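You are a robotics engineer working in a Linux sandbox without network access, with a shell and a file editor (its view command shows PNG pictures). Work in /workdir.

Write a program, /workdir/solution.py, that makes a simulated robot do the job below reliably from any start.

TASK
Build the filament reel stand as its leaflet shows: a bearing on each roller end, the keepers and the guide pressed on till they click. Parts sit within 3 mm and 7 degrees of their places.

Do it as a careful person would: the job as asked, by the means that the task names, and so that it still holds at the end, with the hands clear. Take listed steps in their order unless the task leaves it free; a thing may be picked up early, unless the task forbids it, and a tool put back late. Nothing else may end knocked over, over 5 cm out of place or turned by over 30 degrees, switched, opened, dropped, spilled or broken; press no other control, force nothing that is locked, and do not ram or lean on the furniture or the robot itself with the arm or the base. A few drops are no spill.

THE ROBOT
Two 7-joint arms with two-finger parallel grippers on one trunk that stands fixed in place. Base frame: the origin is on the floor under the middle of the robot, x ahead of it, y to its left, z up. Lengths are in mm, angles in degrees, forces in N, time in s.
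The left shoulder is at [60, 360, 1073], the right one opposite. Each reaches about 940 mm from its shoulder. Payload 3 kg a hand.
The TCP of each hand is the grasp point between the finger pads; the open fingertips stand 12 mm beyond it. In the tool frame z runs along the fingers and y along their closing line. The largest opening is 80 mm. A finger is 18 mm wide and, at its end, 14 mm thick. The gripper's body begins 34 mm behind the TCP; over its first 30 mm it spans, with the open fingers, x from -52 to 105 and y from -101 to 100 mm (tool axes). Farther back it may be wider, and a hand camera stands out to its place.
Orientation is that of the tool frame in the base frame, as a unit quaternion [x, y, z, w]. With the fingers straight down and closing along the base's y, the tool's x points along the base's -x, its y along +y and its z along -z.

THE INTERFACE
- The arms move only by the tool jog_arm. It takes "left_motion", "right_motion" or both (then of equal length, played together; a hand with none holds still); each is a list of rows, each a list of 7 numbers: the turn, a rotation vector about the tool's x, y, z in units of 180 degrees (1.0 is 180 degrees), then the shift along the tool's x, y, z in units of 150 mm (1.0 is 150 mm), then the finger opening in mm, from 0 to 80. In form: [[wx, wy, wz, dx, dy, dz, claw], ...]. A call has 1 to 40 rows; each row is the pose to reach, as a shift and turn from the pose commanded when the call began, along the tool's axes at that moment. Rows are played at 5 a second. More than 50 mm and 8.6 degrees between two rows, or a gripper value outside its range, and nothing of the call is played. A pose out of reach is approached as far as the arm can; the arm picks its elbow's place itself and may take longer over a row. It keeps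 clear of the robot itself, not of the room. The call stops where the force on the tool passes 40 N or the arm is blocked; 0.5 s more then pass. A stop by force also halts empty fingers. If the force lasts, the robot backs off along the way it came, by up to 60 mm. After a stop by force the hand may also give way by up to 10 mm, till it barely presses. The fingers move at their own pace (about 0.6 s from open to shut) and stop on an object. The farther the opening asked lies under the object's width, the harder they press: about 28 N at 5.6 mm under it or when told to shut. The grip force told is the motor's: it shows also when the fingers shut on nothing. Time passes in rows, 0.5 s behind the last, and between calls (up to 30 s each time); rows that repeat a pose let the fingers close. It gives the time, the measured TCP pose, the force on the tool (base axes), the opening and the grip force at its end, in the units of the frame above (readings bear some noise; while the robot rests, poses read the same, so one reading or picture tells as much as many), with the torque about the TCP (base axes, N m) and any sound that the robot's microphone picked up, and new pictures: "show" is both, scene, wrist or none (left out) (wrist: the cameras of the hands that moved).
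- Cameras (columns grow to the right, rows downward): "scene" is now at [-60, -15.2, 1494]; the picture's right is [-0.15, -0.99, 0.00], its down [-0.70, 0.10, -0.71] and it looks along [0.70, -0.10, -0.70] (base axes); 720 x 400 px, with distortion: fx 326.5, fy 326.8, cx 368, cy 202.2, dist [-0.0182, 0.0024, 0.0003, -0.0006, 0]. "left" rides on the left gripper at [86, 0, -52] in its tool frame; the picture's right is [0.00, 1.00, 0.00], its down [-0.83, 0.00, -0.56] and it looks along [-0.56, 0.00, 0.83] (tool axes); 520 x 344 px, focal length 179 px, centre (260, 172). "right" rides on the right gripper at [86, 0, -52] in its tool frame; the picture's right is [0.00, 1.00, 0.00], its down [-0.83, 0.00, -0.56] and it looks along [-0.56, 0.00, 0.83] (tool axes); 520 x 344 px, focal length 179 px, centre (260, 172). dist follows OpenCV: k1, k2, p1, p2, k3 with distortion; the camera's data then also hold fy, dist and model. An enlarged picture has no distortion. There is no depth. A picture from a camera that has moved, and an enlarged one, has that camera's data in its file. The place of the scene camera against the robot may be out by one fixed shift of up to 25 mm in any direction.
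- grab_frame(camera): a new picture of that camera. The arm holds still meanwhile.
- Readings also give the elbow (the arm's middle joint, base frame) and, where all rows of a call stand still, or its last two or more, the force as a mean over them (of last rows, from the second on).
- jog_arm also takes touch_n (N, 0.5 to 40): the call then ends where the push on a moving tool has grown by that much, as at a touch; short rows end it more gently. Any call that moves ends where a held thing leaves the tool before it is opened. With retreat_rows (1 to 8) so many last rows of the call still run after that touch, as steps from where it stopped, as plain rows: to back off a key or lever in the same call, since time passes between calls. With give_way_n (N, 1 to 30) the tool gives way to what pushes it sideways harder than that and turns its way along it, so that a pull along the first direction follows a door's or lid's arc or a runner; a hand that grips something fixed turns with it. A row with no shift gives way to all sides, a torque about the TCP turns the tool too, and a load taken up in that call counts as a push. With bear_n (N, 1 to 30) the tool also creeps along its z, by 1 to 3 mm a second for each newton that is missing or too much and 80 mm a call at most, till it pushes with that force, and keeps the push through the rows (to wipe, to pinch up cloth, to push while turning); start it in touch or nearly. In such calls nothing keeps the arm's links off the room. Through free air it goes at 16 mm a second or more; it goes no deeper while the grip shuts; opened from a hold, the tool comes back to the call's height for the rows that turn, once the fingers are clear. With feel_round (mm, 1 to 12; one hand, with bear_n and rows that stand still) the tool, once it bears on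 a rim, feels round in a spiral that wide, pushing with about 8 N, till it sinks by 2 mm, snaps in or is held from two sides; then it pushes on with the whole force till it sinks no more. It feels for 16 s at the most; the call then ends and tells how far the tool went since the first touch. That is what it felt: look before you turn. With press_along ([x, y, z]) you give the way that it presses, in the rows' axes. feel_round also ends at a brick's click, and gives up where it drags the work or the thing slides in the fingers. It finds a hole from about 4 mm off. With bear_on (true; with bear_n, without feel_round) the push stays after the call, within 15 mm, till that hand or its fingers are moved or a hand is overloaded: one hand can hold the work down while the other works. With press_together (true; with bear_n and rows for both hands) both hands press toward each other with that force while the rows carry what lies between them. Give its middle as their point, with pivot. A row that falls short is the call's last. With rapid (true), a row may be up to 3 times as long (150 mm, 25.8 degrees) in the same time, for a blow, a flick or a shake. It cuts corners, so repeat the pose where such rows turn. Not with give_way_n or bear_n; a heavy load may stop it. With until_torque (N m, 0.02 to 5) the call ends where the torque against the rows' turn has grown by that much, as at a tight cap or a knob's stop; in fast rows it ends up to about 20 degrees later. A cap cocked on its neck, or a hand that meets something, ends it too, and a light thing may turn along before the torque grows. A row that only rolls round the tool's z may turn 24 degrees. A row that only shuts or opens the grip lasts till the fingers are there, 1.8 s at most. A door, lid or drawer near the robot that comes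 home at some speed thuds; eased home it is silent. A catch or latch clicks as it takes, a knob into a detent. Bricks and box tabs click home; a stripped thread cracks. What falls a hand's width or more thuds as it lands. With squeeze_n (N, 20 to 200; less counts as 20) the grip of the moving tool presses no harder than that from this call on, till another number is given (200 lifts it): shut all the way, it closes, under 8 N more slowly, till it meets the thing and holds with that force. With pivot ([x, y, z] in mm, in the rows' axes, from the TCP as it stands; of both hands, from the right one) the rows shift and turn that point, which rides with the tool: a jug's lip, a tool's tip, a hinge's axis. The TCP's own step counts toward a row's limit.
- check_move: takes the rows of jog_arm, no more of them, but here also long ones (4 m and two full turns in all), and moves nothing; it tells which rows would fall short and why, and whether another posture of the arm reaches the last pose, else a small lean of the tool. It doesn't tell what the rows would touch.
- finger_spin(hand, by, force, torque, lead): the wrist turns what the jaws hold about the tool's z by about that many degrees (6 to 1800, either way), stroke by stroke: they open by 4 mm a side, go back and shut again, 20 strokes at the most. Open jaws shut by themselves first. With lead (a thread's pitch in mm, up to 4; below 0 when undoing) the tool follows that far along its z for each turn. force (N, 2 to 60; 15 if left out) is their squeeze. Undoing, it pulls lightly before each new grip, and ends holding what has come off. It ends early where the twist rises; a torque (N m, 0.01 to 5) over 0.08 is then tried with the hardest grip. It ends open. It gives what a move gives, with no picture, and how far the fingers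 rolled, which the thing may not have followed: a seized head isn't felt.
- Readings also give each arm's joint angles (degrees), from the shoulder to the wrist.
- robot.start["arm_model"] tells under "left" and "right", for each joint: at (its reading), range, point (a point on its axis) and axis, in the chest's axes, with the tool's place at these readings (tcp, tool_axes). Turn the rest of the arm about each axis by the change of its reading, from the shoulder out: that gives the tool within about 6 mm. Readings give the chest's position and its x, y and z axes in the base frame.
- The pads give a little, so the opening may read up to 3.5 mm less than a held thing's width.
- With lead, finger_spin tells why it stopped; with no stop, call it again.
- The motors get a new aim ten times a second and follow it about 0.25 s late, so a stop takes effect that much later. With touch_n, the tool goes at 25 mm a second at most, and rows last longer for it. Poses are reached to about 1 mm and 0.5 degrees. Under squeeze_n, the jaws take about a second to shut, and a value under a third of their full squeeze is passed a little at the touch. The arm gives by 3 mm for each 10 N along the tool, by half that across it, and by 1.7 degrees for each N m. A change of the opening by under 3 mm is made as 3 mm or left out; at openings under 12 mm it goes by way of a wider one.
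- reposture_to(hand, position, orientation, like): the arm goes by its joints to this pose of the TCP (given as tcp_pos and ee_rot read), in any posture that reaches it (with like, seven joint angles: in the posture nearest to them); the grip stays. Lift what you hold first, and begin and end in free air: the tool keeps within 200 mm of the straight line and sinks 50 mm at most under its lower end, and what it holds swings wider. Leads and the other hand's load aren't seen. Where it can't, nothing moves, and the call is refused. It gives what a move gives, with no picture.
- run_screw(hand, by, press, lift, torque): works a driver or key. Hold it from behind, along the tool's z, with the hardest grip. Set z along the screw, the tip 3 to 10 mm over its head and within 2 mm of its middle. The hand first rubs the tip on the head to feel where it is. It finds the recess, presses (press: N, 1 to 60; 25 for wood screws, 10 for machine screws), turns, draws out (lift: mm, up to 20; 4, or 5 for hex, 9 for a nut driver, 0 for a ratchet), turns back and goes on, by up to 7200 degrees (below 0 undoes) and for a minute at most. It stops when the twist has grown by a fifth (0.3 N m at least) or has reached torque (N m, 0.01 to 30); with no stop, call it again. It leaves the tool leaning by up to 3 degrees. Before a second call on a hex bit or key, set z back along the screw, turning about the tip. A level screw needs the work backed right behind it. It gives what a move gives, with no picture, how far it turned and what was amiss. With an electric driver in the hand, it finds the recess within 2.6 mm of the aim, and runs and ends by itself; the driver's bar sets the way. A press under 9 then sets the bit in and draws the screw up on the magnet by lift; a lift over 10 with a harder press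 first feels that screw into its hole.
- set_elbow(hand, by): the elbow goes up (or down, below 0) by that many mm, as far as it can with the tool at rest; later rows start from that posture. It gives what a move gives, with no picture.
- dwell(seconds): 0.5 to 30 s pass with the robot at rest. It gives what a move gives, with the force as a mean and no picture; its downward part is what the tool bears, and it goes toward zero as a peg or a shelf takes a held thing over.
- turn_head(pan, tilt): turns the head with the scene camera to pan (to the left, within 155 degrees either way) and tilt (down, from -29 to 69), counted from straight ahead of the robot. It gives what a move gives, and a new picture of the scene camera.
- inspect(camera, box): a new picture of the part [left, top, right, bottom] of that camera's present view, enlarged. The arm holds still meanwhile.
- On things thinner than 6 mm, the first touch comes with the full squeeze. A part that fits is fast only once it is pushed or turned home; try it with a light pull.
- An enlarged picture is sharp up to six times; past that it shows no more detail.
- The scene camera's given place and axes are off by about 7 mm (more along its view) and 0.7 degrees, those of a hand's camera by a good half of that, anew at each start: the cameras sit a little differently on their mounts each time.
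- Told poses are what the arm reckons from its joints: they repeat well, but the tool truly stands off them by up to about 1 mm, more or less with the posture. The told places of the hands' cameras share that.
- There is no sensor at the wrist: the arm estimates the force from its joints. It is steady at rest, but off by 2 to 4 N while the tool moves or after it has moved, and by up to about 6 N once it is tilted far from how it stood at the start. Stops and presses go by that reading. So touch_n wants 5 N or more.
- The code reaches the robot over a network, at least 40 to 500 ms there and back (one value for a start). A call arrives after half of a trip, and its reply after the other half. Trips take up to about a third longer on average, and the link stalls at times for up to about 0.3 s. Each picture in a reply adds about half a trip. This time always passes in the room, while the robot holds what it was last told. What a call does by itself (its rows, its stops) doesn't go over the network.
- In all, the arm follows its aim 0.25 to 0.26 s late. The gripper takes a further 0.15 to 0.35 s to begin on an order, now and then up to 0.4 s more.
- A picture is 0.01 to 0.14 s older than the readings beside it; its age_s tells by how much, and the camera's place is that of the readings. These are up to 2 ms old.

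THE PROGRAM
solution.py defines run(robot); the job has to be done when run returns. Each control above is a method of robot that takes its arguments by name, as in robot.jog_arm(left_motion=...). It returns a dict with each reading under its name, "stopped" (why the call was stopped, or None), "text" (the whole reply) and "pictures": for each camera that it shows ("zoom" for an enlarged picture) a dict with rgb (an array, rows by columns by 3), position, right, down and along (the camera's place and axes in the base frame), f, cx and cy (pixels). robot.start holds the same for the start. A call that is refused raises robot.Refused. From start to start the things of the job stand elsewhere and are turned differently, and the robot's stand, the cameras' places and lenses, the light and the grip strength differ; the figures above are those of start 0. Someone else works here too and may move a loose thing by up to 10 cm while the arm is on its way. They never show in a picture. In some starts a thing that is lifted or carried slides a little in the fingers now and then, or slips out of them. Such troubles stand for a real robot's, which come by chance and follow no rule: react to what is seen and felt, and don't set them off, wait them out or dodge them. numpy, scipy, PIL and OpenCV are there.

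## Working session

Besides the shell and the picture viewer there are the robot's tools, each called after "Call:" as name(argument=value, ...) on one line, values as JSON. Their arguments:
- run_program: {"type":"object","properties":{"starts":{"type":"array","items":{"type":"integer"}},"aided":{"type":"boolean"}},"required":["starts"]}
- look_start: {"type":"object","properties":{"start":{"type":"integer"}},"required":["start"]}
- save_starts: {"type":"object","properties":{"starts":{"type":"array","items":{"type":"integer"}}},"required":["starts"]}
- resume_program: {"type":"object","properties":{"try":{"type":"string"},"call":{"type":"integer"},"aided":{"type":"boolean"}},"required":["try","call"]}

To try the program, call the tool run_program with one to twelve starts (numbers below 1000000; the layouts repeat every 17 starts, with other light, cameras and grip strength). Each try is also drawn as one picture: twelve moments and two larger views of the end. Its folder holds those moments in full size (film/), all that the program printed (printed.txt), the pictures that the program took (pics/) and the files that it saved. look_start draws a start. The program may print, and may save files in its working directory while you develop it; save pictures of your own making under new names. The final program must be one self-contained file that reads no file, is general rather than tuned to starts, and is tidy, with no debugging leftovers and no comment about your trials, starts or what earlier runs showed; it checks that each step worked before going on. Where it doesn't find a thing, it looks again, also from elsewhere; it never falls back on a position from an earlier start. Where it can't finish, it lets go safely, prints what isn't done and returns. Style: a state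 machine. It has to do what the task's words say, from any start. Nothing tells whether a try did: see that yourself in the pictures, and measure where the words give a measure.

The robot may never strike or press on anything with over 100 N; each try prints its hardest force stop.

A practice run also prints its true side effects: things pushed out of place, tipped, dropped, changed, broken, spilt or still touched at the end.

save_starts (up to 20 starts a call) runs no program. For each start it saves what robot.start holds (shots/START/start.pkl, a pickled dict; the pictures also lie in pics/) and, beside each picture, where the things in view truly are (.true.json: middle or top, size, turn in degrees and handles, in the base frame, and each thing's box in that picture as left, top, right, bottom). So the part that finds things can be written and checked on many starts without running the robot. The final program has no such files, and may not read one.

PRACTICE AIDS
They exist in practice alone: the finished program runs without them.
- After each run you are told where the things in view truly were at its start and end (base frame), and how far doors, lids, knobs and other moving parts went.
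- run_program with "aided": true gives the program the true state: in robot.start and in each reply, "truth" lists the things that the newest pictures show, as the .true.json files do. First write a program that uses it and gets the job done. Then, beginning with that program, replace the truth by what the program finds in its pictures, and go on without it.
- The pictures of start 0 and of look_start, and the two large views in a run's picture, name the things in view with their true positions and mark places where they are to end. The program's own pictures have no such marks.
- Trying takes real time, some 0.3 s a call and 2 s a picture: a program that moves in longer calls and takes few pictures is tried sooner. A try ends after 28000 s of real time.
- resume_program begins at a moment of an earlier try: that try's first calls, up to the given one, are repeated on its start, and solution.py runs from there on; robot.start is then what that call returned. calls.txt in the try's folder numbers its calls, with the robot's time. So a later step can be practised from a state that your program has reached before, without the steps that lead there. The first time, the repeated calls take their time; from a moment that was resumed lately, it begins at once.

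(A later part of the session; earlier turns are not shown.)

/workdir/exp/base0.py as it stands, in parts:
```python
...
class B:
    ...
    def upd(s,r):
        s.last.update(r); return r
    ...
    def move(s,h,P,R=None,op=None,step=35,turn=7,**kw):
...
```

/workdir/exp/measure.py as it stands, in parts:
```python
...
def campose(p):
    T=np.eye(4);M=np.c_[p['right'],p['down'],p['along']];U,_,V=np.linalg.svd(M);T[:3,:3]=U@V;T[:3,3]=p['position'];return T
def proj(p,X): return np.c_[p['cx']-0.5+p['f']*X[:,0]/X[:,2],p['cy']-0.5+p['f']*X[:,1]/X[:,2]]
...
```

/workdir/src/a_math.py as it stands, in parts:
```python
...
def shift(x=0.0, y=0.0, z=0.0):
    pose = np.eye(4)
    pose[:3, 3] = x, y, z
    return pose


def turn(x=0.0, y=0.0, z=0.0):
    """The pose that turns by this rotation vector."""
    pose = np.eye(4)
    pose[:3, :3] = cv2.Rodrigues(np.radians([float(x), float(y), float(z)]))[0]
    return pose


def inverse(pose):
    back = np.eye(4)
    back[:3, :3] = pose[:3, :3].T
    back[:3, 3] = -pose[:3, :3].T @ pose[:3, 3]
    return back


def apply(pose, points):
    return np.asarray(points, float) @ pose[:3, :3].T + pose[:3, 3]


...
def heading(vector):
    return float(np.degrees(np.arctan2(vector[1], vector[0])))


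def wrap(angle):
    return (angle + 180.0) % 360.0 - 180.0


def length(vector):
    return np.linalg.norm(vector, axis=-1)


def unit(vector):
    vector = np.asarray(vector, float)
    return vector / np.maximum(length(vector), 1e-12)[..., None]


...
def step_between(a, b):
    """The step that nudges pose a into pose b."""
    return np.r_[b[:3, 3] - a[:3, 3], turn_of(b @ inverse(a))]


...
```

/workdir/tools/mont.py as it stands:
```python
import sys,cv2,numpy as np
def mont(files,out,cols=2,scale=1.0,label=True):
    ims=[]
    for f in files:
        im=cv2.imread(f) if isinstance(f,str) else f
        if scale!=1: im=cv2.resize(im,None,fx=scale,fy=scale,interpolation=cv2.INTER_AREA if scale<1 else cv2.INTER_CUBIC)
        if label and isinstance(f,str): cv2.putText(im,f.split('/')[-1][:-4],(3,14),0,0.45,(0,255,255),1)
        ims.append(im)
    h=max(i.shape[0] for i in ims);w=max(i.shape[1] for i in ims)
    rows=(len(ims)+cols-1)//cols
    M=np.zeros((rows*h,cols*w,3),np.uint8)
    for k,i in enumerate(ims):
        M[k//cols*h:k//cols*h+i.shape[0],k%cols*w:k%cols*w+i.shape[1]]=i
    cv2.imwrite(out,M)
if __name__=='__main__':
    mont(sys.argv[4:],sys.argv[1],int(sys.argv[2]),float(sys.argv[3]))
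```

View /workdir/view/m_base.png

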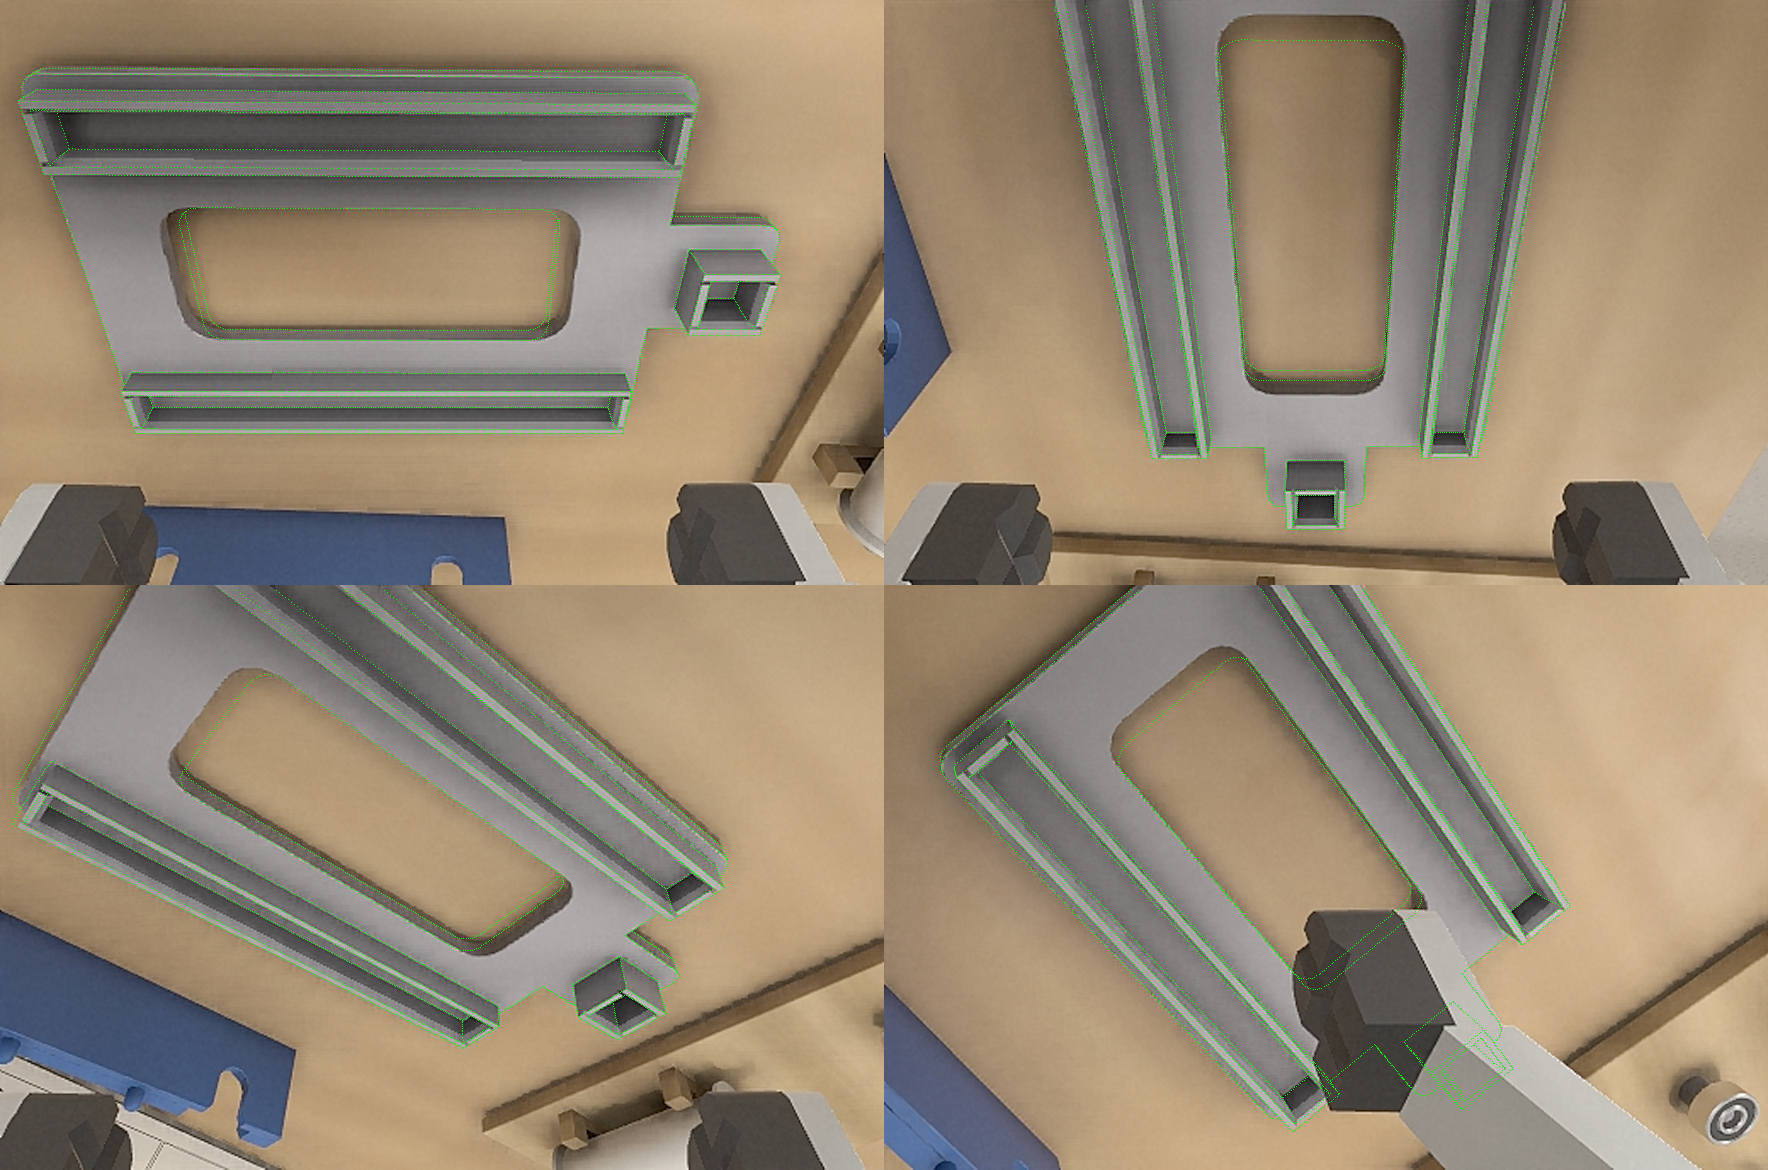

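View /workdir/view/m_keeper.png

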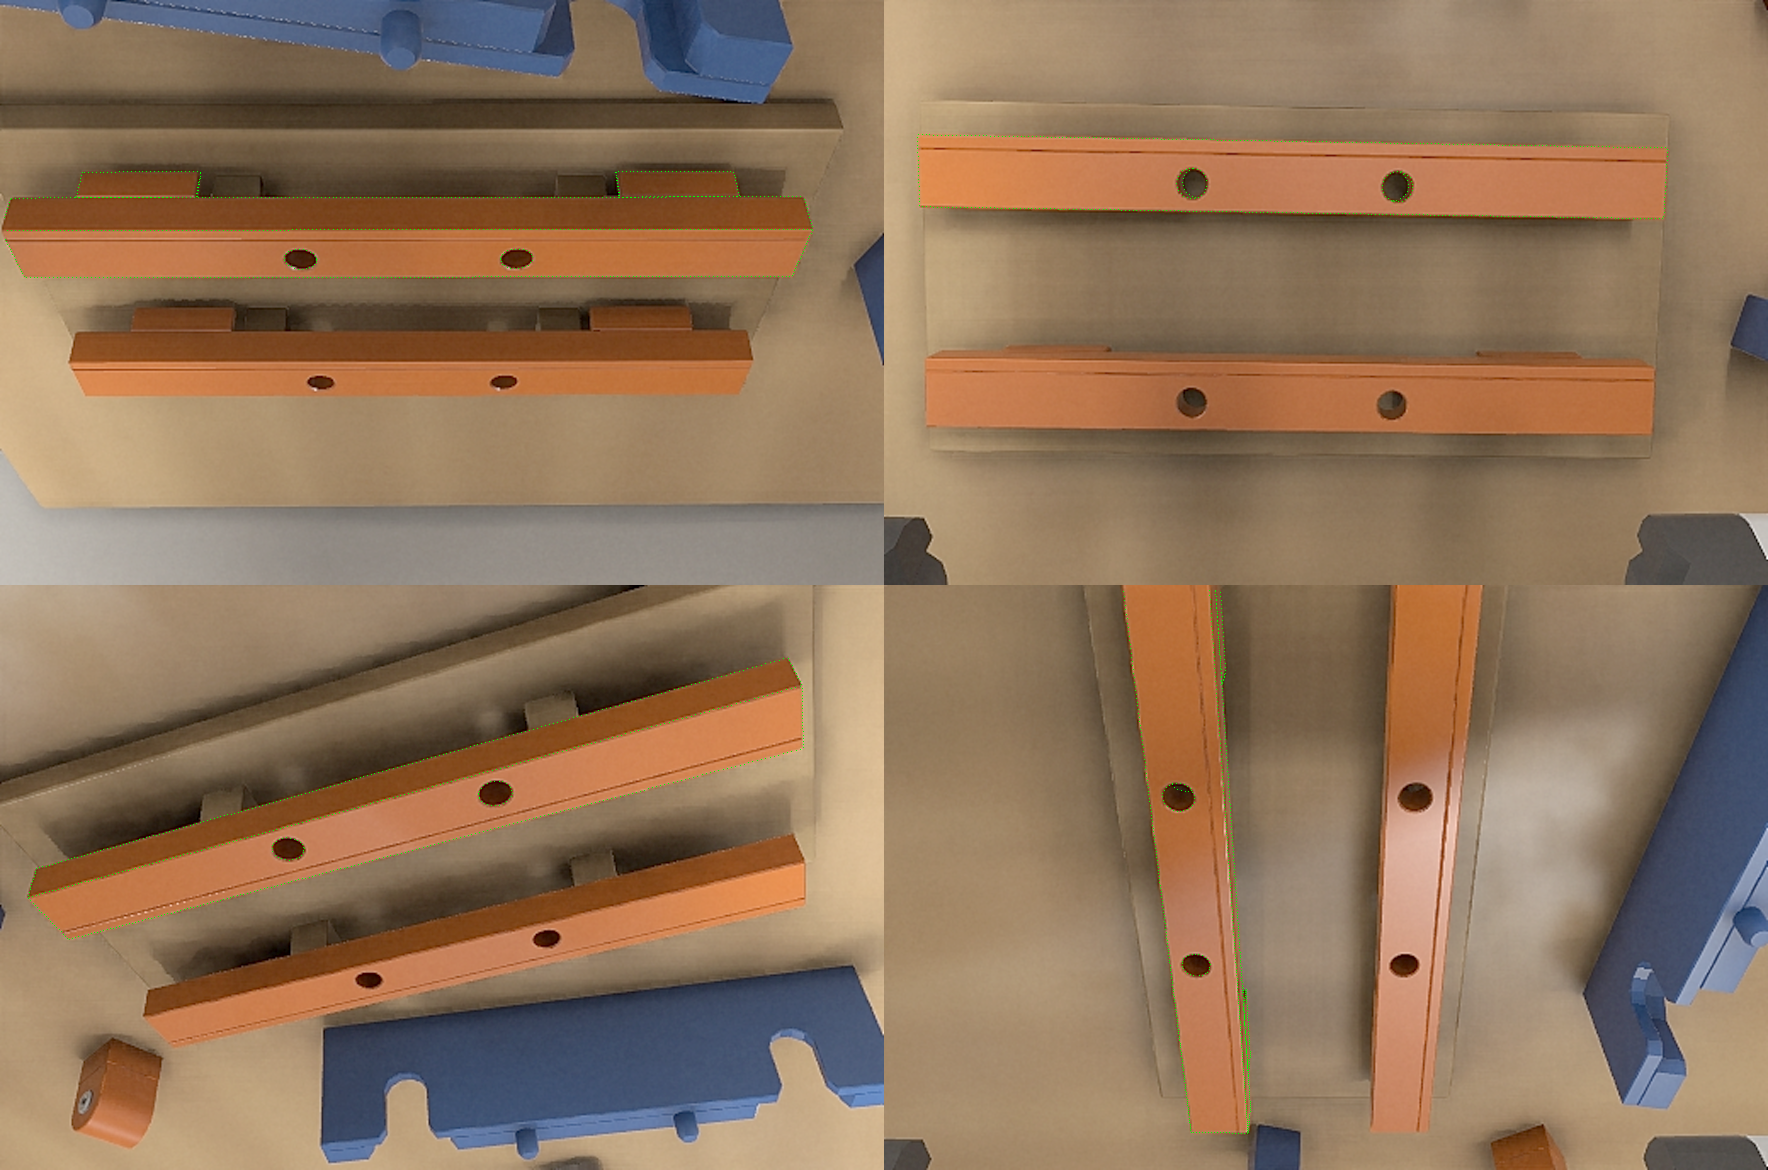

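```bash
cd /workdir && sed -i 's/^BA=.*/BA=dict(L=88,W=61.5,r=6,w=19,a=62,b=24,q=10,H=6,Y=48,ox=84,oy=9.8,tx=81.9,ty=7.7,ix=80.4,iy=6.3,top=15,cz=3,SX=106,so=10.8,st=8.6,si=7.3,stop=21,scz=3)/' exp/models.py && python3 exp/measure.py base; cat > tools/rect.py <<'EOF'
import sys,pickle,cv2,numpy as np
def rect(p,z=740,x=(400,1300),y=(-800,400),s=1.0):
    X,Y=np.meshgrid(np.arange(x[1],x[0],-1/s),np.arange(y[1],y[0],-1/s),indexing='ij')
    d=np.stack([X,Y,np.full(X.shape,z)],-1)-p['position']
    Z=d@p['along'];a=d@p['right']/Z;b=d@p['down']/Z
    if 'dist' in p:
        k=p['dist'];r=a*a+b*b;m=1+k[0]*r+k[1]*r*r
        a,b=a*m+2*k[2]*a*b+k[3]*(r+2*a*a),b*m+k[2]*(r+2*b*b)+2*k[3]*a*b
    im=cv2.remap(cv2.cvtColor(p['rgb'],cv2.COLOR_RGB2BGR),(p['cx']+p['f']*a).astype('f'),(p['cy']+p.get('fy',p['f'])*b).astype('f'),cv2.INTER_CUBIC)
    for gx in range(x[0],x[1]+1,100):
        v=int((x[1]-gx)*s);cv2.line(im,(0,v),(im.shape[1],v),(0,255,0),1);cv2.putText(im,str(gx),(2,v-2),0,0.4,(0,255,255))
    for gy in range(y[0],y[1]+1,100):
        u=int((y[1]-gy)*s);cv2.line(im,(u,0),(u,im.shape[0]),(0,255,0),1);cv2.putText(im,str(gy),(u+2,12),0,0.4,(0,255,255))
    return im
EOF
python3 - <<'EOF'
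import sys,pickle,cv2
sys.path.insert(0,'tools')
from mont import mont
from rect import rect
L=lambda s,c:pickle.load(open(f'shots/{s}/start.pkl','rb'))['pictures'][c]
mont([rect(L(1,'right'),s=.65),rect(L(1,'right'),z=0,x=(200,1100),s=.65),rect(L(4,'right'),s=.65),rect(L(5,'right'),s=.65)],'view/a.png',2)
EOF
```

```text
{'L': 88.01, 'W': 62.03, 'r': 5.81, 'w': 18.98, 'a': 62.16, 'b': 24.08, 'q': 10.01, 'H': 5.48, 'Y': 48.05, 'ox': 83.99, 'oy': 9.81, 'tx': 81.81, 'ty': 7.64, 'ix': 80.45, 'iy': 6.29, 'top': 14.71, 'cz': 3.13, 'SX': 106.17, 'so': 10.83, 'st': 8.6, 'si': 7.25, 'stop': 19.7, 'scz': 2.85} med res 0.15987393531180583
    [-2.75 -4.22  1.42 -0.25 -0.15 -0.4 ]
    [ 4.17  0.6   1.65  0.36 -0.03 -0.41]
    [ 1.56 -3.64  1.15  0.06 -0.29 -0.46]
    [ 2.68 -3.06  1.51  0.12 -0.43 -0.4 ]
```

View /workdir/view/a.png

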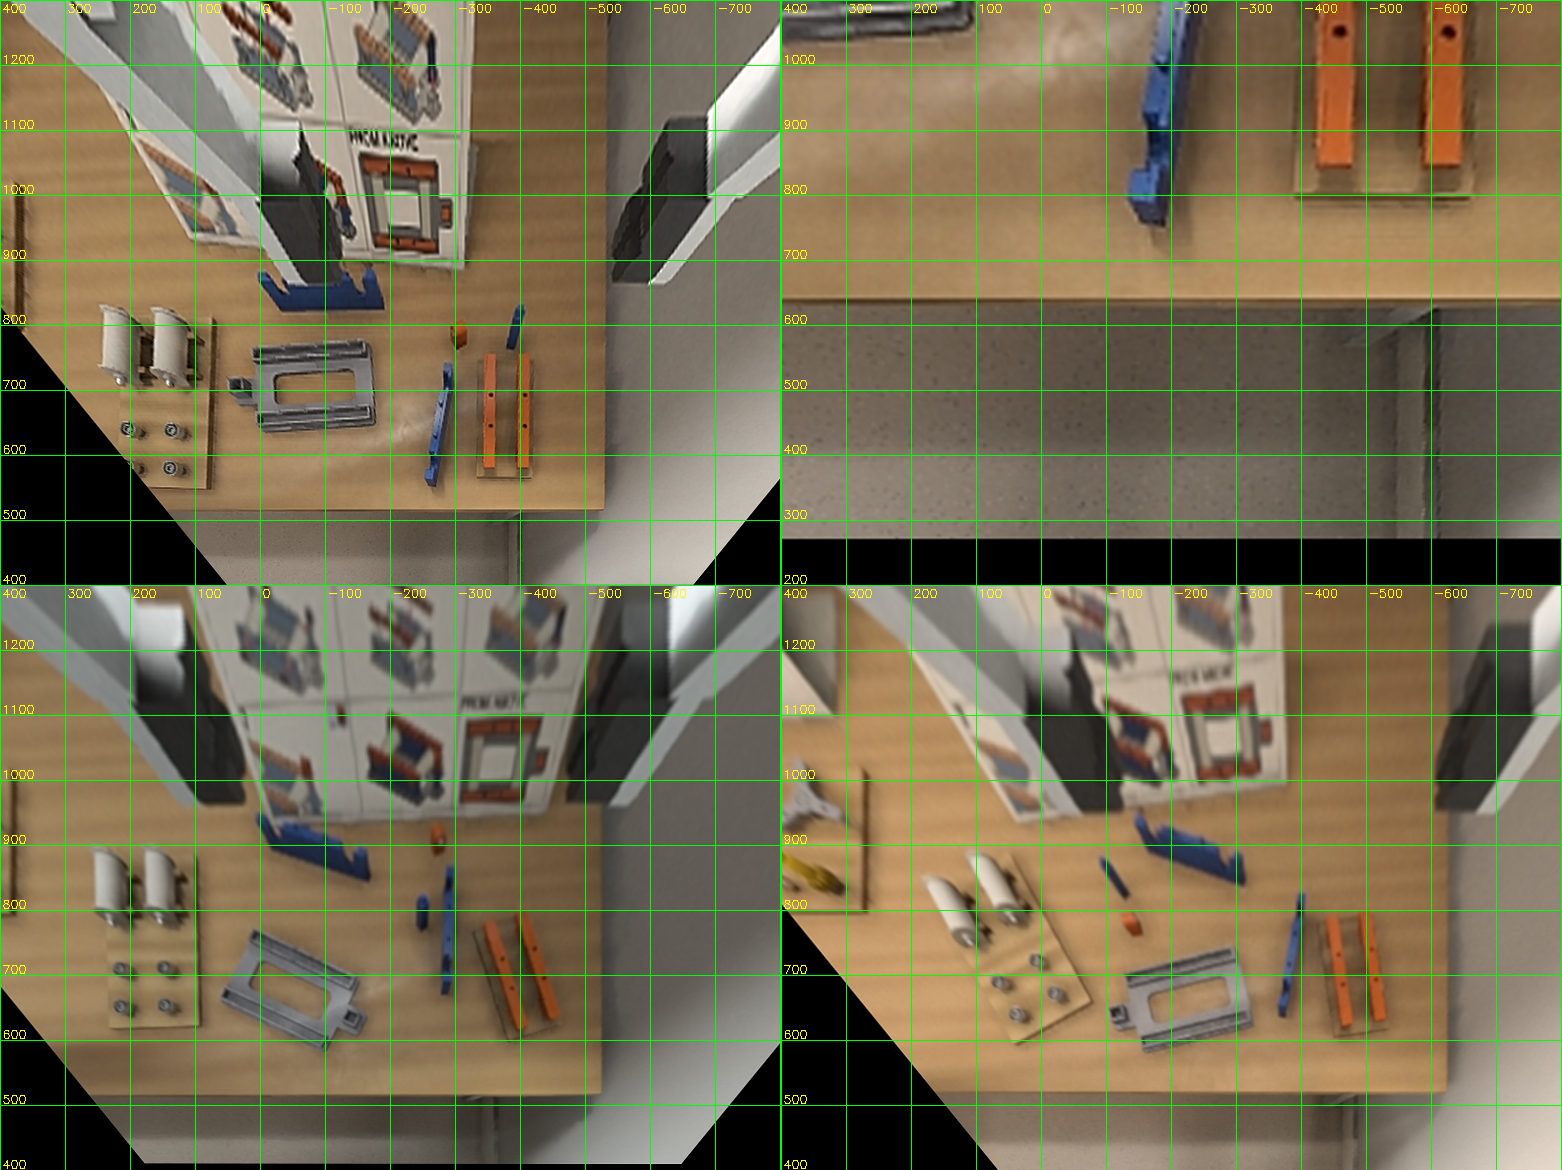

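```bash
cd /workdir && cat > src/e_kin.py <<'EOF'


# ---------------------------------------------------------------- the arm's kinematics

class Chain:
    """The joints of one arm, as robot.start tells them."""

    EASY = np.array([0.0, 30.0, 0.0, 100.0, 0.0, 55.0, -45.0])

    def __init__(self, model, chest):
        self.at = np.array(model["at"], float)
        self.low, self.high = np.array(model["range"], float).T
        self.points = apply(chest, model["point"])
        self.axes = unit(model["axis"]) @ chest[:3, :3].T
        tool = shift(*model["tcp"])
        tool[:3, :3] = Rotation.from_matrix(np.array(model["tool_axes"]).T).as_matrix()
        self.tool = chest @ tool
        self.shoulder = self.points[0]

    def forward(self, joints):
        """The tool's pose, and a point and the axis of each joint."""
        rotation, offset = np.eye(3), np.zeros(3)
        points, axes = np.empty((7, 3)), np.empty((7, 3))
        for i, angle in enumerate(np.radians(joints - self.at)):
            points[i], axes[i] = rotation @ self.points[i] + offset, rotation @ self.axes[i]
            rotation = rotation @ cv2.Rodrigues(self.axes[i] * angle)[0]
            offset = points[i] - rotation @ self.points[i]
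        pose = shift(*offset)
        pose[:3, :3] = rotation
        return pose @ self.tool, points, axes

    def follow(self, target, joints, free=slice(None), rounds=25):
        """The joints nearest to these that reach the target, or None."""
        joints = np.array(joints, float)
        for _ in range(rounds):
            pose, points, axes = self.forward(joints)
            spin = cv2.Rodrigues(target[:3, :3] @ pose[:3, :3].T)[0].ravel()
            error = np.r_[(target[:3, 3] - pose[:3, 3]) / 300, spin]
            if length(error) < 5e-4:
                return joints
            rates = np.c_[np.cross(axes, pose[:3, 3] - points) / 300, axes][free]
            step = rates @ np.linalg.solve(rates.T @ rates + 4e-4 * np.eye(6), error)
            joints[free] += np.degrees(step) / max(1.0, np.abs(step).max() / 0.5)
        return None

    def solve(self, target, swivel=0.0):
        """An elbow-up posture that reaches the target with the third joint at swivel, or None."""
        flange = apply(target, (0, 0, -207)) - self.shoulder
        along = flange @ target[:3, 2]
        if np.hypot(np.sqrt(flange @ flange - along ** 2) - 88, along) > 722:
            return None
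        joints = self.EASY.copy()
        joints[0], joints[2] = heading(flange) * self.axes[0, 2] - swivel / 2, swivel
        pose, _, axes = self.forward(joints)
        joints[6] += wrap(heading(target[:3, 1]) - heading(pose[:3, 1])) * np.sign(axes[6, 2])
        joints = self.follow(target, joints, [0, 1, 3, 4, 5, 6])
        if joints is not None:
            joints[6] = self.EASY[6] + wrap(joints[6] - self.EASY[6])
        return joints

    def slack(self, joints):
        """The degrees left to the nearest joint limit, or to the stretched elbow."""
        if joints is None:
            return -1.0
        return float(min((joints - self.low).min(), (self.high - joints).min(), joints[3] - 27))
EOF
cat > exp/t_kin.py <<'EOF'
import pickle,time
for f in ('src/a_math.py','src/e_kin.py'): exec(open('/workdir/'+f).read())
np.set_printoptions(precision=1,suppress=True,linewidth=200)
d=pickle.load(open('/workdir/shots/1/start.pkl','rb'))
C={h:Chain(d['arm_model'][h],shift(*d['chest position'])) for h in ('left','right')}
DOWN=turn(y=180)
if __name__=='__main__':
  for q in ([7.4, 28.8, -17.8, 111.2, 45.6, 55.9, 49.0],[-41.3, 38.6, 73.2, 121.4, -46.3, 56.1, -207.9],[-34.6, 46.4, 61.9, 105.3, -3.1, 72.7, -168.1],[-13.6, 23.2, 4.5, 118.4, 20.8, 39.6, -96.2]):
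    T,P,A=C['right'].forward(np.array(q));print(T[:3,3]);print(np.c_[P,A*10][2:])
  t=time.time()
  for x,y,tilt in ((700,-100,0),(833,-103,10),(833,-103,15),(860,-26,30),(902,-99,40),(902,-99,50),(907,-335,25)):
    a=heading([x-60,y+360]);T=shift(x,y,775)@turn(z=a)@DOWN@turn(y=-tilt)
    print(x,y,tilt,C['right'].solve(T))
  print(C['left'].solve(shift(650,-50,770)@turn(z=-90)@DOWN@turn(y=-35)))
  print(C['right'].solve(shift(650,-160,770)@turn(z=90)@DOWN@turn(y=-35)))
  print(time.time()-t)
EOF
python3 exp/t_kin.py
cat src/a_math.py src/e_kin.py exp/base0.py > solution.py; cat >> solution.py <<'EOF'
D4=turn(y=180)
def run(robot):
    b=B(robot)
    C={h:Chain(robot.start['arm_model'][h],shift(*robot.start['chest position'])) for h in ('left','right')}
    def rep(h,T,sw=0):
        q=C[h].solve(T,sw); t=b.last['t']
        try:
            r=b.upd(robot.reposture_to(hand=h,position=T[:3,3].tolist(),orientation=Rot.from_matrix(T[:3,:3]).as_quat().tolist(),like=q.tolist()))
        except robot.Refused as e:
            print('refused',e); return
        P,R=b.pose(h)
        print('rep',h,q,r[h+'_joint angles'],P-T[:3,3],'dt',r['t']-t,r['stopped'],r['text'].split('\n')[0],r['text'].split('\n')[-1])
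    rep('left',shift(450,350,1000)@D4)
    T=shift(650,-160,880)@turn(z=90)@D4@turn(y=-35)
    rep('right',T)
    for i in range(5): b.move('right',T[:3,3],T[:3,:3])
    for d in ([0.3,0,0],[0.6,0,0],[0.6,0.3,0],[0.6,0.3,0.3],[0,0,0],[0,5,0],[0,5,0],[0,10,0],[0,10,0],[0,10,0]):
        b.move('right',T[:3,3]+d,T[:3,:3])
    b.upd(robot.dwell(seconds=2)); print(b.pose('right')[0]-T[:3,3])
    rep('right',T,-20)
    rep('right',shift(650,-160,880)@turn(z=190)@D4)
    rep('right',shift(650,-160,880)@turn(z=-70)@D4)
    T=shift(700,-100,860)@D4
    rep('right',T)
    for d in ([0,0,0],[0,0,0],[0,0,-20],[0,0,-20],[0,0,-20],[0,0,-40],[0,0,-40],[0,0,-40]):
        b.move('right',T[:3,3]+d,T[:3,:3])
    for op in (40,30,27,25,20,14,10,6,0,30):
        r=b.move('right',T[:3,3]+d,T[:3,:3],op=op);print(op,r['right_opening'],r['right_finger_force'],r['t'])
    print(robot.check_move(right_motion=[[0,0,0,-2,0,0,30]])['text'])
EOF
```

```text
[ 656.7 -388.6  870.8]
[[ 210.9 -340.5 1350.     4.8    0.6    8.8]
 [ 282.3 -356.6 1312.2    1.4    9.8   -1.5]
 [ 589.  -436.4 1080.     6.4   -2.    -7.4]
 [ 589.  -436.4 1080.     6.4    6.8    3.6]
 [ 656.6 -435.8  959.     0.     4.7   -8.8]]
[ 557.1 -104.8  929.6]
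[[ 208.1 -490.3 1320.     4.7   -4.1    7.8]
 [ 274.1 -443.3 1305.1   -3.7    7.1    6. ]
 [ 510.6 -178.5 1137.     4.4    7.    -5.6]
 [ 510.6 -178.5 1137.    -8.5    5.3   -0. ]
 [ 557.1 -104.4 1029.6   -0.    -0.   -10. ]]
[554.  -95.6 935.3]
[[ 248.3 -490.1 1291.     6.    -4.1    6.9]
 [ 311.6 -445.4 1262.8   -2.3    7.3    6.4]
 [ 600.  -224.1 1114.1    5.8    6.3   -5.1]
 [ 600.  -224.1 1114.1   -2.8    7.5    6.1]
 [ 609.5 -134.7 1008.6   -5.6    3.9   -7.3]]
[ 647.3 -428.7  876.6]
[[ 181.  -389.4 1363.6    3.8   -0.9    9.2]
 [ 255.9 -400.9 1331.1    1.6    9.9    0.3]
 [ 556.5 -443.2 1081.9    6.2   -0.8   -7.8]
 [ 556.5 -443.2 1081.9    4.3    8.7    2.5]
 [ 641.8 -453.8  973.2    0.5    2.5   -9.7]]
700 -100 0 [22.1 48.4  0.  91.1  0.  40.4  0. ]
833 -103 10 [18.4 70.   0.  53.   0.  47.   0. ]
833 -103 15 [18.4 66.5  0.  61.5  0.  37.   0. ]
860 -26 30 [22.7 76.7  0.  48.7  0.  24.6  0. ]
902 -99 40 [17.2 80.6  0.  46.5 -0.  12.9  0. ]
902 -99 50 [17.2 82.4  0.  49.1 -0.1 -1.5  0.1]
907 -335 25 [ 1.7 71.5  0.  56.1 -0.  27.3  0. ]
[  31.9   50.7    0.    91.5   61.6   33.6 -109.8]
[  13.6   40.7    0.   108.5   61.5   39.4 -128.4]
0.008104324340820312
```

Call:
run_program(starts=[1], aided=true)

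```text
start 1: the program ran to its end; ended at 61 s after 41 calls; force stops 0; side effects: none; picture: runs/006_start1/film.png
truly, at the start (base frame, mm): reel stand base middle [703.0, -63.0, 751.0], turned 94.0 degrees; side cheek middle [833.0, -103.0, 764.0], turned -89.0 degrees; side cheek middle [635.0, -271.0, 764.0], turned -10.0 degrees; reel roller middle [745.0, 179.0, 770.0], turned -92.0 degrees; black-sealed bearing middle [578.0, 182.0, 761.0], turned -92.0 degrees; black-sealed bearing middle [575.0, 118.0, 761.0], turned -92.0 degrees; reel roller middle [742.0, 109.0, 770.0], turned -92.0 degrees; black-sealed bearing middle [632.0, 180.0, 761.0], turned -92.0 degrees; black-sealed bearing middle [630.0, 116.0, 761.0], turned -92.0 degrees; guide post middle [774.0, -379.0, 767.0], turned 164.0 degrees; bearing keeper middle [656.0, -342.0, 761.0], turned 0.0 degrees; bearing keeper middle [656.0, -390.0, 761.0], turned 0.0 degrees; filament guide middle [778.0, -298.0, 754.0], turned -61.0 degrees; roller parts board middle [681.0, 146.0, 752.0], turned -92.0 degrees; keeper board middle [656.0, -368.0, 750.0], turned -90.0 degrees
truly, at the end (base frame, mm): reel stand base middle [703.0, -63.0, 751.0], turned 94.0 degrees; side cheek middle [833.0, -103.0, 764.0], turned -89.0 degrees; side cheek middle [635.0, -271.0, 764.0], turned -10.0 degrees; reel roller middle [745.0, 179.0, 770.0], turned -92.0 degrees; black-sealed bearing middle [578.0, 182.0, 761.0], turned -92.0 degrees; black-sealed bearing middle [575.0, 118.0, 761.0], turned -92.0 degrees; reel roller middle [742.0, 109.0, 770.0], turned -92.0 degrees; black-sealed bearing middle [632.0, 180.0, 761.0], turned -92.0 degrees; black-sealed bearing middle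 [630.0, 116.0, 761.0], turned -92.0 degrees; guide post middle [774.0, -379.0, 767.0], turned 164.0 degrees; bearing keeper middle [656.0, -342.0, 761.0], turned 0.0 degrees; bearing keeper middle [656.0, -390.0, 761.0], turned 0.0 degrees; filament guide middle [778.0, -298.0, 754.0], turned -61.0 degrees; roller parts board middle [681.0, 146.0, 752.0], turned -92.0 degrees; keeper board middle [656.0, -368.0, 750.0], turned -90.0 degrees; reel stand leaflet middle [1004.0, -107.0, 873.0], turned -96.0 degrees
22.5] [0.6, -0.6, -0.4]
move right [ 700. -100.  840.] err [ 0.4  0.4 -0.3] [-0.46  0.   -0.11] None [21.8, 41.3, 0.3, 93.1, 0.3, 45.5, 21.7] [1.3, -1.2, 0.5]
move right [ 700. -100.  840.] err [ 0.1 -0.3 -0.3] [ 0.11  0.11 -0.11] None [22.1, 41.3, 0.0, 93.0, -0.1, 45.8, 22.1] [1.7, -1.0, 0.4]
move right [ 700. -100.  840.] err [ 0.1 -0.3 -0.3] [ 0.11  0.11 -0.11] None [22.1, 41.3, 0.0, 93.0, -0.1, 45.8, 22.0] [1.7, -1.1, 0.4]
move right [ 700. -100.  820.] err [-0.3  0.4  0.9] [ 0.11 -0.46  0.46] None [22.4, 43.0, -0.2, 93.2, -0.2, 43.3, 22.8] [0.9, 0.0, 0.1]
move right [ 700. -100.  820.] err [-0.4  0.3 -0.2] [ 0.11  0.   -0.11] None [22.1, 43.3, 0.0, 92.7, -0.1, 44.0, 22.1] [0.1, -0.5, 0.1]
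move right [ 700. -100.  820.] err [ 0.6 -0.9 -0.2] [-0.46  0.   -0.11] None [21.7, 43.3, 0.3, 92.9, 0.3, 43.6, 21.6] [0.3, -0.2, 0.1]
move right [ 700. -100.  820.] err [-0.4  0.3 -0.2] [ 0.11  0.   -0.11] None [22.1, 43.3, 0.0, 92.7, -0.1, 44.0, 22.1] [0.6, -0.3, 0.0]
40 39.9 0.0 46.5
move right [ 700. -100.  820.] err [-0.4  0.3 -0.2] [ 0.11  0.   -0.11] None [22.1, 43.3, 0.0, 92.7, -0.1, 44.0, 22.1] [0.6, -0.3, 0.0]
30 30.1 0.1 48.0
move right [ 700. -100.  820.] err [0.6 0.1 0.8] [ 0.11  0.   -0.11] None [22.1, 43.4, 0.0, 92.5, -0.1, 44.2, 22.1] [0.4, 0.1, -0.4]
27 26.9 0.1 49.5
move right [ 700. -100.  820.] err [-0.2  0.2 -0.2] [0.11 0.   0.34] None [22.2, 43.3, -0.1, 92.7, 0.0, 44.0, 22.6] [1.1, 0.0, 0.5]
25 24.1 0.1 51.0
move right [ 700. -100.  820.] err [ 0.2 -0.2 -0.2] [-0.23  0.   -0.11] None [21.9, 43.3, 0.2, 92.8, 0.1, 43.8, 21.8] [0.8, -0.1, -0.1]
20 19.9 0.0 52.5
move right [ 700. -100.  820.] err [ 0.3 -0.2 -0.2] [-0.23  0.   -0.11] None [21.9, 43.3, 0.2, 92.8, 0.1, 43.8, 21.8] [0.8, 0.0, -0.1]
14 14.0 0.1 54.0
move right [ 700. -100.  820.] err [ 0.3 -0.1 -0.2] [0.34 0.11 0.34] None [22.3, 43.4, -0.2, 92.5, -0.2, 44.2, 22.7] [0.8, -0.3, -0.1]
10 10.1 0.1 55.5
move right [ 700. -100.  820.] err [-0.8  0.1  0.5] [-0.    0.11 -0.11] None [22.0, 43.2, 0.1, 92.9, 0.0, 44.0, 22.0] [1.1, 0.0, -0.9]
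6 6.3 0.1 57.3
move right [ 700. -100.  820.] err [ 0.3  0.2 -0.4] [-0.    0.11 -0.11] None [22.0, 43.5, 0.1, 92.5, 0.0, 44.1, 22.0] [0.7, 0.4, -0.2]
0 0.0 26.7 58.8
move right [ 700. -100.  820.] err [0.3 0.  0.7] [-0.    0.11 -0.11] None [22.0, 43.3, 0.1, 92.6, 0.0, 44.1, 22.0] [0.9, 0.4, -0.4]
30 30.1 0.1 60.3
right hand would fall short: row 1 (row 1: the arm is stretched; short by 176.0 mm and 0.0 degrees; no clear posture reaches the last pose from here)
```

```bash
cd /workdir && cat runs/006_start1/printed.txt | cut -c1-210
```

```text
rep left [  1.46 -21.93   0.   152.99  -0.    48.94   1.46] [1.8, -22.1, -0.5, 153.2, 0.1, 48.7, 1.2] [-0.1  0.6  0.3] dt 1.8 None t: 1.8 head pan, tilt: [-4.9, 45.0]
rep right [  12.66   27.04    0.    113.46   52.86   44.6  -117.9 ] [12.0, 27.1, 0.7, 113.3, 52.2, 44.6, -117.6] [ 0.5  0.  -0.2] dt 3.9000000000000004 None t: 5.7 head pan, tilt: [-4.9, 45.0]
move right [ 650. -160.  880.] err [-0.6  0.2  0.2] [-0.18  0.1  -0.03] None [12.0, 27.0, 0.7, 113.6, 52.3, 44.5, -117.6] [2.1, -0.5, 0.6]
move right [ 650. -160.  880.] err [-0.2 -0.7  0.1] [ 0.31 -0.33  0.16] None [11.7, 26.9, 0.9, 113.8, 53.1, 44.1, -118.2] [1.6, -0.2, 0.6]
move right [ 650. -160.  880.] err [-0.1  0.9 -0.2] [0.28 0.2  0.08] None [12.1, 26.9, 0.8, 113.7, 52.5, 43.9, -117.5] [1.6, -0.8, 0.5]
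move right [ 650. -160.  880.] err [ 0.2 -0.2  0.6] [-0.08 -0.15  0.02] None [11.8, 27.1, 0.8, 113.4, 52.4, 44.6, -117.7] [1.5, -0.4, 0.7]
move right [ 650. -160.  880.] err [ 0.4 -0.2 -0.7] [-0.08 -0.15  0.02] None [11.8, 27.2, 0.8, 113.3, 52.5, 44.6, -117.8] [1.4, -0.5, 0.8]
move right [ 650.3 -160.   880. ] err [ 0.1 -0.2  0.4] [-0.08 -0.15  0.02] None [11.8, 27.1, 0.8, 113.4, 52.4, 44.6, -117.7] [1.6, -0.3, 1.0]
move right [ 650.6 -160.   880. ] err [-0.3 -0.1  0.4] [-0.18  0.46 -0.03] None [12.1, 27.0, 0.6, 113.4, 51.9, 44.4, -117.1] [1.4, -0.1, 0.9]
move right [ 650.6 -159.7  880. ] err [-0.2  0.5 -0.8] [ 0.34 -0.15 -0.28] None [11.8, 27.1, 1.0, 113.6, 52.8, 43.9, -118.2] [1.4, -0.5, 1.0]
move right [ 650.6 -159.7  880.3] err [-0.3 -0.9  0. ] [-0.08 -0.15  0.02] None [11.7, 27.1, 0.9, 113.4, 52.4, 44.6, -117.7] [1.0, -0.4, 1.0]
move right [ 650. -160.  880.] err [0.6 0.3 0.3] [-0.15  0.28  0.05] None [12.0, 27.1, 0.7, 113.3, 51.9, 44.4, -117.1] [1.6, -0.3, 1.0]
move right [ 650. -155.  880.] err [-0.1 -0.1  0.5] [-0.08 -0.15  0.02] None [12.1, 27.1, 1.1, 113.3, 52.5, 44.2, -117.3] [1.6, -0.5, 1.3]
move right [ 650. -155.  880.] err [ 0.  -0.2 -0.6] [-0.08 -0.15  0.02] None [12.0, 27.2, 1.2, 113.3, 52.5, 44.2, -117.4] [1.4, 0.0, 1.7]
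move right [ 650. -150.  880.] err [ 0.2  0.8 -0.2] [ 0.34  0.36 -0.28] None [12.7, 27.2, 1.3, 113.3, 52.3, 43.1, -116.8] [1.0, 0.1, 1.0]
move right [ 650. -150.  880.] err [ 0.3 -0.4  0.2] [-0.05 -0.13  0.1 ] None [12.3, 27.3, 1.4, 113.1, 52.5, 44.0, -116.9] [1.2, 1.5, 1.4]
move right [ 650. -150.  880.] err [-0.7 -0.3  0.2] [-0.08 -0.15  0.02] None [12.3, 27.2, 1.4, 113.3, 52.6, 43.9, -117.0] [1.5, 1.6, 1.2]
[-0.7  9.6  0.2]
rep right [  30.71   28.75  -20.    112.47   62.05   50.96 -122.11] [28.2, 28.3, -17.2, 112.7, 60.6, 49.9, -121.5] [-0.3 -0.9 -0.5] dt 1.5 None t: 25.0 head pan, tilt: [-4.9, 45.0]
rep right [  18.73   26.98    0.    111.04    0.     41.98 -171.27] [17.7, 27.0, 1.1, 111.1, -0.7, 41.9, -171.0] [-0.1  0.  -0.4] dt 2.3999999999999986 None t: 27.4 head pan, tilt: [-4.9, 45.0]
rep right [ 18.73  26.98   0.   111.04   0.    41.98  88.73] [19.9, 26.9, -1.3, 111.1, 1.0, 41.9, 87.8] [ 0.1 -0.3  0.3] dt 7.100000000000001 None t: 34.5 head pan, tilt: [-4.9, 45.0]
rep right [22.12 39.28  0.   93.19  0.01 47.52 22.12] [22.1, 39.3, 0.0, 93.1, -0.1, 47.7, 21.9] [-0.1  0.   0.1] dt 2.5 None t: 37.0 head pan, tilt: [-4.9, 45.0]
move right [ 700. -100.  860.] err [0.  0.  0.2] [ 0.11  0.   -0.11] None [22.1, 39.3, 0.0, 93.2, -0.1, 47.6, 22.1] [0.8, -0.8, -0.5]
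move right [ 700. -100.  860.] err [0.  0.  0.1] [0.11 0.   0.46] None [22.2, 39.3, -0.1, 93.2, 0.0, 47.6, 22.5] [0.6, -0.6, -0.4]
move right [ 700. -100.  840.] err [ 0.4  0.4 -0.3] [-0.46  0.   -0.11] None [21.8, 41.3, 0.3, 93.1, 0.3, 45.5, 21.7] [1.3, -1.2, 0.5]
move right [ 700. -100.  840.] err [ 0.1 -0.3 -0.3] [ 0.11  0.11 -0.11] None [22.1, 41.3, 0.0, 93.0, -0.1, 45.8, 22.1] [1.7, -1.0, 0.4]
move right [ 700. -100.  840.] err [ 0.1 -0.3 -0.3] [ 0.11  0.11 -0.11] None [22.1, 41.3, 0.0, 93.0, -0.1, 45.8, 22.0] [1.7, -1.1, 0.4]
move right [ 700. -100.  820.] err [-0.3  0.4  0.9] [ 0.11 -0.46  0.46] None [22.4, 43.0, -0.2, 93.2, -0.2, 43.3, 22.8] [0.9, 0.0, 0.1]
move right [ 700. -100.  820.] err [-0.4  0.3 -0.2] [ 0.11  0.   -0.11] None [22.1, 43.3, 0.0, 92.7, -0.1, 44.0, 22.1] [0.1, -0.5, 0.1]
move right [ 700. -100.  820.] err [ 0.6 -0.9 -0.2] [-0.46  0.   -0.11] None [21.7, 43.3, 0.3, 92.9, 0.3, 43.6, 21.6] [0.3, -0.2, 0.1]
move right [ 700. -100.  820.] err [-0.4  0.3 -0.2] [ 0.11  0.   -0.11] None [22.1, 43.3, 0.0, 92.7, -0.1, 44.0, 22.1] [0.6, -0.3, 0.0]
40 39.9 0.0 46.5
move right [ 700. -100.  820.] err [-0.4  0.3 -0.2] [ 0.11  0.   -0.11] None [22.1, 43.3, 0.0, 92.7, -0.1, 44.0, 22.1] [0.6, -0.3, 0.0]
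30 30.1 0.1 48.0
move right [ 700. -100.  820.] err [0.6 0.1 0.8] [ 0.11  0.   -0.11] None [22.1, 43.4, 0.0, 92.5, -0.1, 44.2, 22.1] [0.4, 0.1, -0.4]
27 26.9 0.1 49.5
move right [ 700. -100.  820.] err [-0.2  0.2 -0.2] [0.11 0.   0.34] None [22.2, 43.3, -0.1, 92.7, 0.0, 44.0, 22.6] [1.1, 0.0, 0.5]
25 24.1 0.1 51.0
move right [ 700. -100.  820.] err [ 0.2 -0.2 -0.2] [-0.23  0.   -0.11] None [21.9, 43.3, 0.2, 92.8, 0.1, 43.8, 21.8] [0.8, -0.1, -0.1]
20 19.9 0.0 52.5
move right [ 700. -100.  820.] err [ 0.3 -0.2 -0.2] [-0.23  0.   -0.11] None [21.9, 43.3, 0.2, 92.8, 0.1, 43.8, 21.8] [0.8, 0.0, -0.1]
14 14.0 0.1 54.0
move right [ 700. -100.  820.] err [ 0.3 -0.1 -0.2] [0.34 0.11 0.34] None [22.3, 43.4, -0.2, 92.5, -0.2, 44.2, 22.7] [0.8, -0.3, -0.1]
10 10.1 0.1 55.5
move right [ 700. -100.  820.] err [-0.8  0.1  0.5] [-0.    0.11 -0.11] None [22.0, 43.2, 0.1, 92.9, 0.0, 44.0, 22.0] [1.1, 0.0, -0.9]
6 6.3 0.1 57.3
move right [ 700. -100.  820.] err [ 0.3  0.2 -0.4] [-0.    0.11 -0.11] None [22.0, 43.5, 0.1, 92.5, 0.0, 44.1, 22.0] [0.7, 0.4, -0.2]
0 0.0 26.7 58.8
move right [ 700. -100.  820.] err [0.3 0.  0.7] [-0.    0.11 -0.11] None [22.0, 43.3, 0.1, 92.6, 0.0, 44.1, 22.0] [0.9, 0.4, -0.4]
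30 30.1 0.1 60.3
right hand would fall short: row 1 (row 1: the arm is stretched; short by 176.0 mm and 0.0 degrees; no clear posture reaches the last pose from here)
```

```bash
cd /workdir && cat > exp/t2.py <<'EOF'
import pickle
exec(open('/workdir/src/a_math.py').read());exec(open('/workdir/src/e_kin.py').read())
np.set_printoptions(precision=2,suppress=True,linewidth=200)
def campose(p):
    T=np.eye(4);M=np.c_[p['right'],p['down'],p['along']];U,_,V=np.linalg.svd(M);T[:3,:3]=U@V;T[:3,3]=p['position'];return T
def tool(r,h):
    T=shift(*r[h+'_tcp_pos']);T[:3,:3]=Rotation.from_quat(r[h+'_ee_rot']).as_matrix();return T
S=pickle.load(open('/workdir/runs/004_start1/shots.pkl','rb'))
d=pickle.load(open('/workdir/shots/1/start.pkl','rb'))
C={h:Chain(d['arm_model'][h],shift(*d['chest position'])) for h in ('left','right')}
for s in S[::2]:
    h=s['cam'];T=tool(s['read'],h)
    M=inverse(T)@campose(s['pic']);print(h,M[:3,3],M[:3,2]*100,step_between(T,C[h].forward(np.array(s['read'][h+'_joint angles']))[0]))
for i in range(6):
    d=pickle.load(open(f'/workdir/shots/{i}/start.pkl','rb'))
    for h in ('left','right'):
        M=inverse(tool(d,h))@campose(d['pictures'][h]);print(i,h,M[:3,3],M[:3,2]*100)
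EOF
python3 exp/t2.py; grep -l leaflet shots/*/pics/*.true.json
```

```text
right [ 87.35   0.67 -52.12] [-56.38  -0.03  82.59] [-0.53  0.01 -0.65 -0.01 -0.01  0.01]
right [ 86.86   0.55 -52.41] [-56.06  -0.01  82.81] [-0.03 -0.26  0.15 -0.04  0.03  0.02]
right [ 86.91  -0.74 -52.59] [-56.4   -0.03  82.58] [-0.15 -0.54  0.28 -0.13 -0.08 -0.  ]
right [ 86.2   -0.05 -52.78] [-56.31  -0.24  82.64] [-0.19 -0.29 -0.48  0.04  0.06  0.02]
right [ 86.29   0.68 -52.22] [-56.03  -0.23  82.83] [-0.25 -0.96 -0.32 -0.03  0.12 -0.17]
right [ 84.86   1.27 -51.98] [-56.29  -0.19  82.65] [ 0.3   0.46 -0.32 -0.04  0.1   0.04]
right [ 87.04  -0.07 -53.04] [-55.99   0.12  82.86] [-0.55 -0.42  0.25  0.02  0.01  0.01]
right [ 87.02   0.52 -52.32] [-56.21   0.06  82.71] [-0.19  0.51 -0.35  0.09  0.03  0.  ]
right [ 85.69   0.05 -52.31] [-56.28   0.11  82.66] [-0.16  0.43  0.2   0.01  0.03  0.04]
right [ 87.26   0.48 -52.66] [-55.84   0.23  82.96] [0.09 0.16 0.66 0.01 0.01 0.03]
right [ 86.52   0.05 -52.16] [-55.99   0.33  82.86] [-0.35  0.3  -0.46  0.02  0.1   0.02]
left [ 85.64   0.88 -51.91] [-55.93   0.02  82.9 ] [-0.58 -0.31 -0.8   0.07  0.1  -0.08]
left [ 85.66   1.46 -52.53] [-56.05  -0.19  82.82] [-0.31 -0.55 -0.23  0.06  0.09  0.  ]
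left [ 87.08   0.69 -51.48] [-56.26  -0.11  82.67] [ 0.34  0.36  0.53  0.   -0.11 -0.02]
left [ 86.5    0.09 -51.6 ] [-56.41  -0.07  82.57] [0.24 0.06 0.18 0.06 0.02 0.01]
0 left [ 87.    -0.24 -51.73] [-56.31  -0.    82.64]
0 right [ 85.9   -0.57 -52.6 ] [-56.21   0.08  82.71]
1 left [ 85.7   0.1 -51.8] [-56.17  -0.01  82.73]
1 right [ 86.9    0.6  -52.23] [-56.2    0.02  82.72]
2 left [ 86.     0.53 -52.1 ] [-56.32   0.08  82.63]
2 right [ 86.7   0.5 -52.7] [-56.29   0.04  82.65]
3 left [ 86.9   -0.27 -52.1 ] [-56.21  -0.01  82.7 ]
3 right [ 86.   -0.1 -52.4] [-56.2   -0.12  82.71]
4 left [ 85.9   0.9 -51.9] [-56.23  -0.02  82.7 ]
4 right [ 87.2   -0.37 -52.2 ] [-56.12  -0.01  82.77]
5 left [ 86.2   -0.73 -51.7 ] [-56.25   0.1   82.68]
5 right [ 86.     0.83 -52.6 ] [-56.12   0.11  82.77]
```

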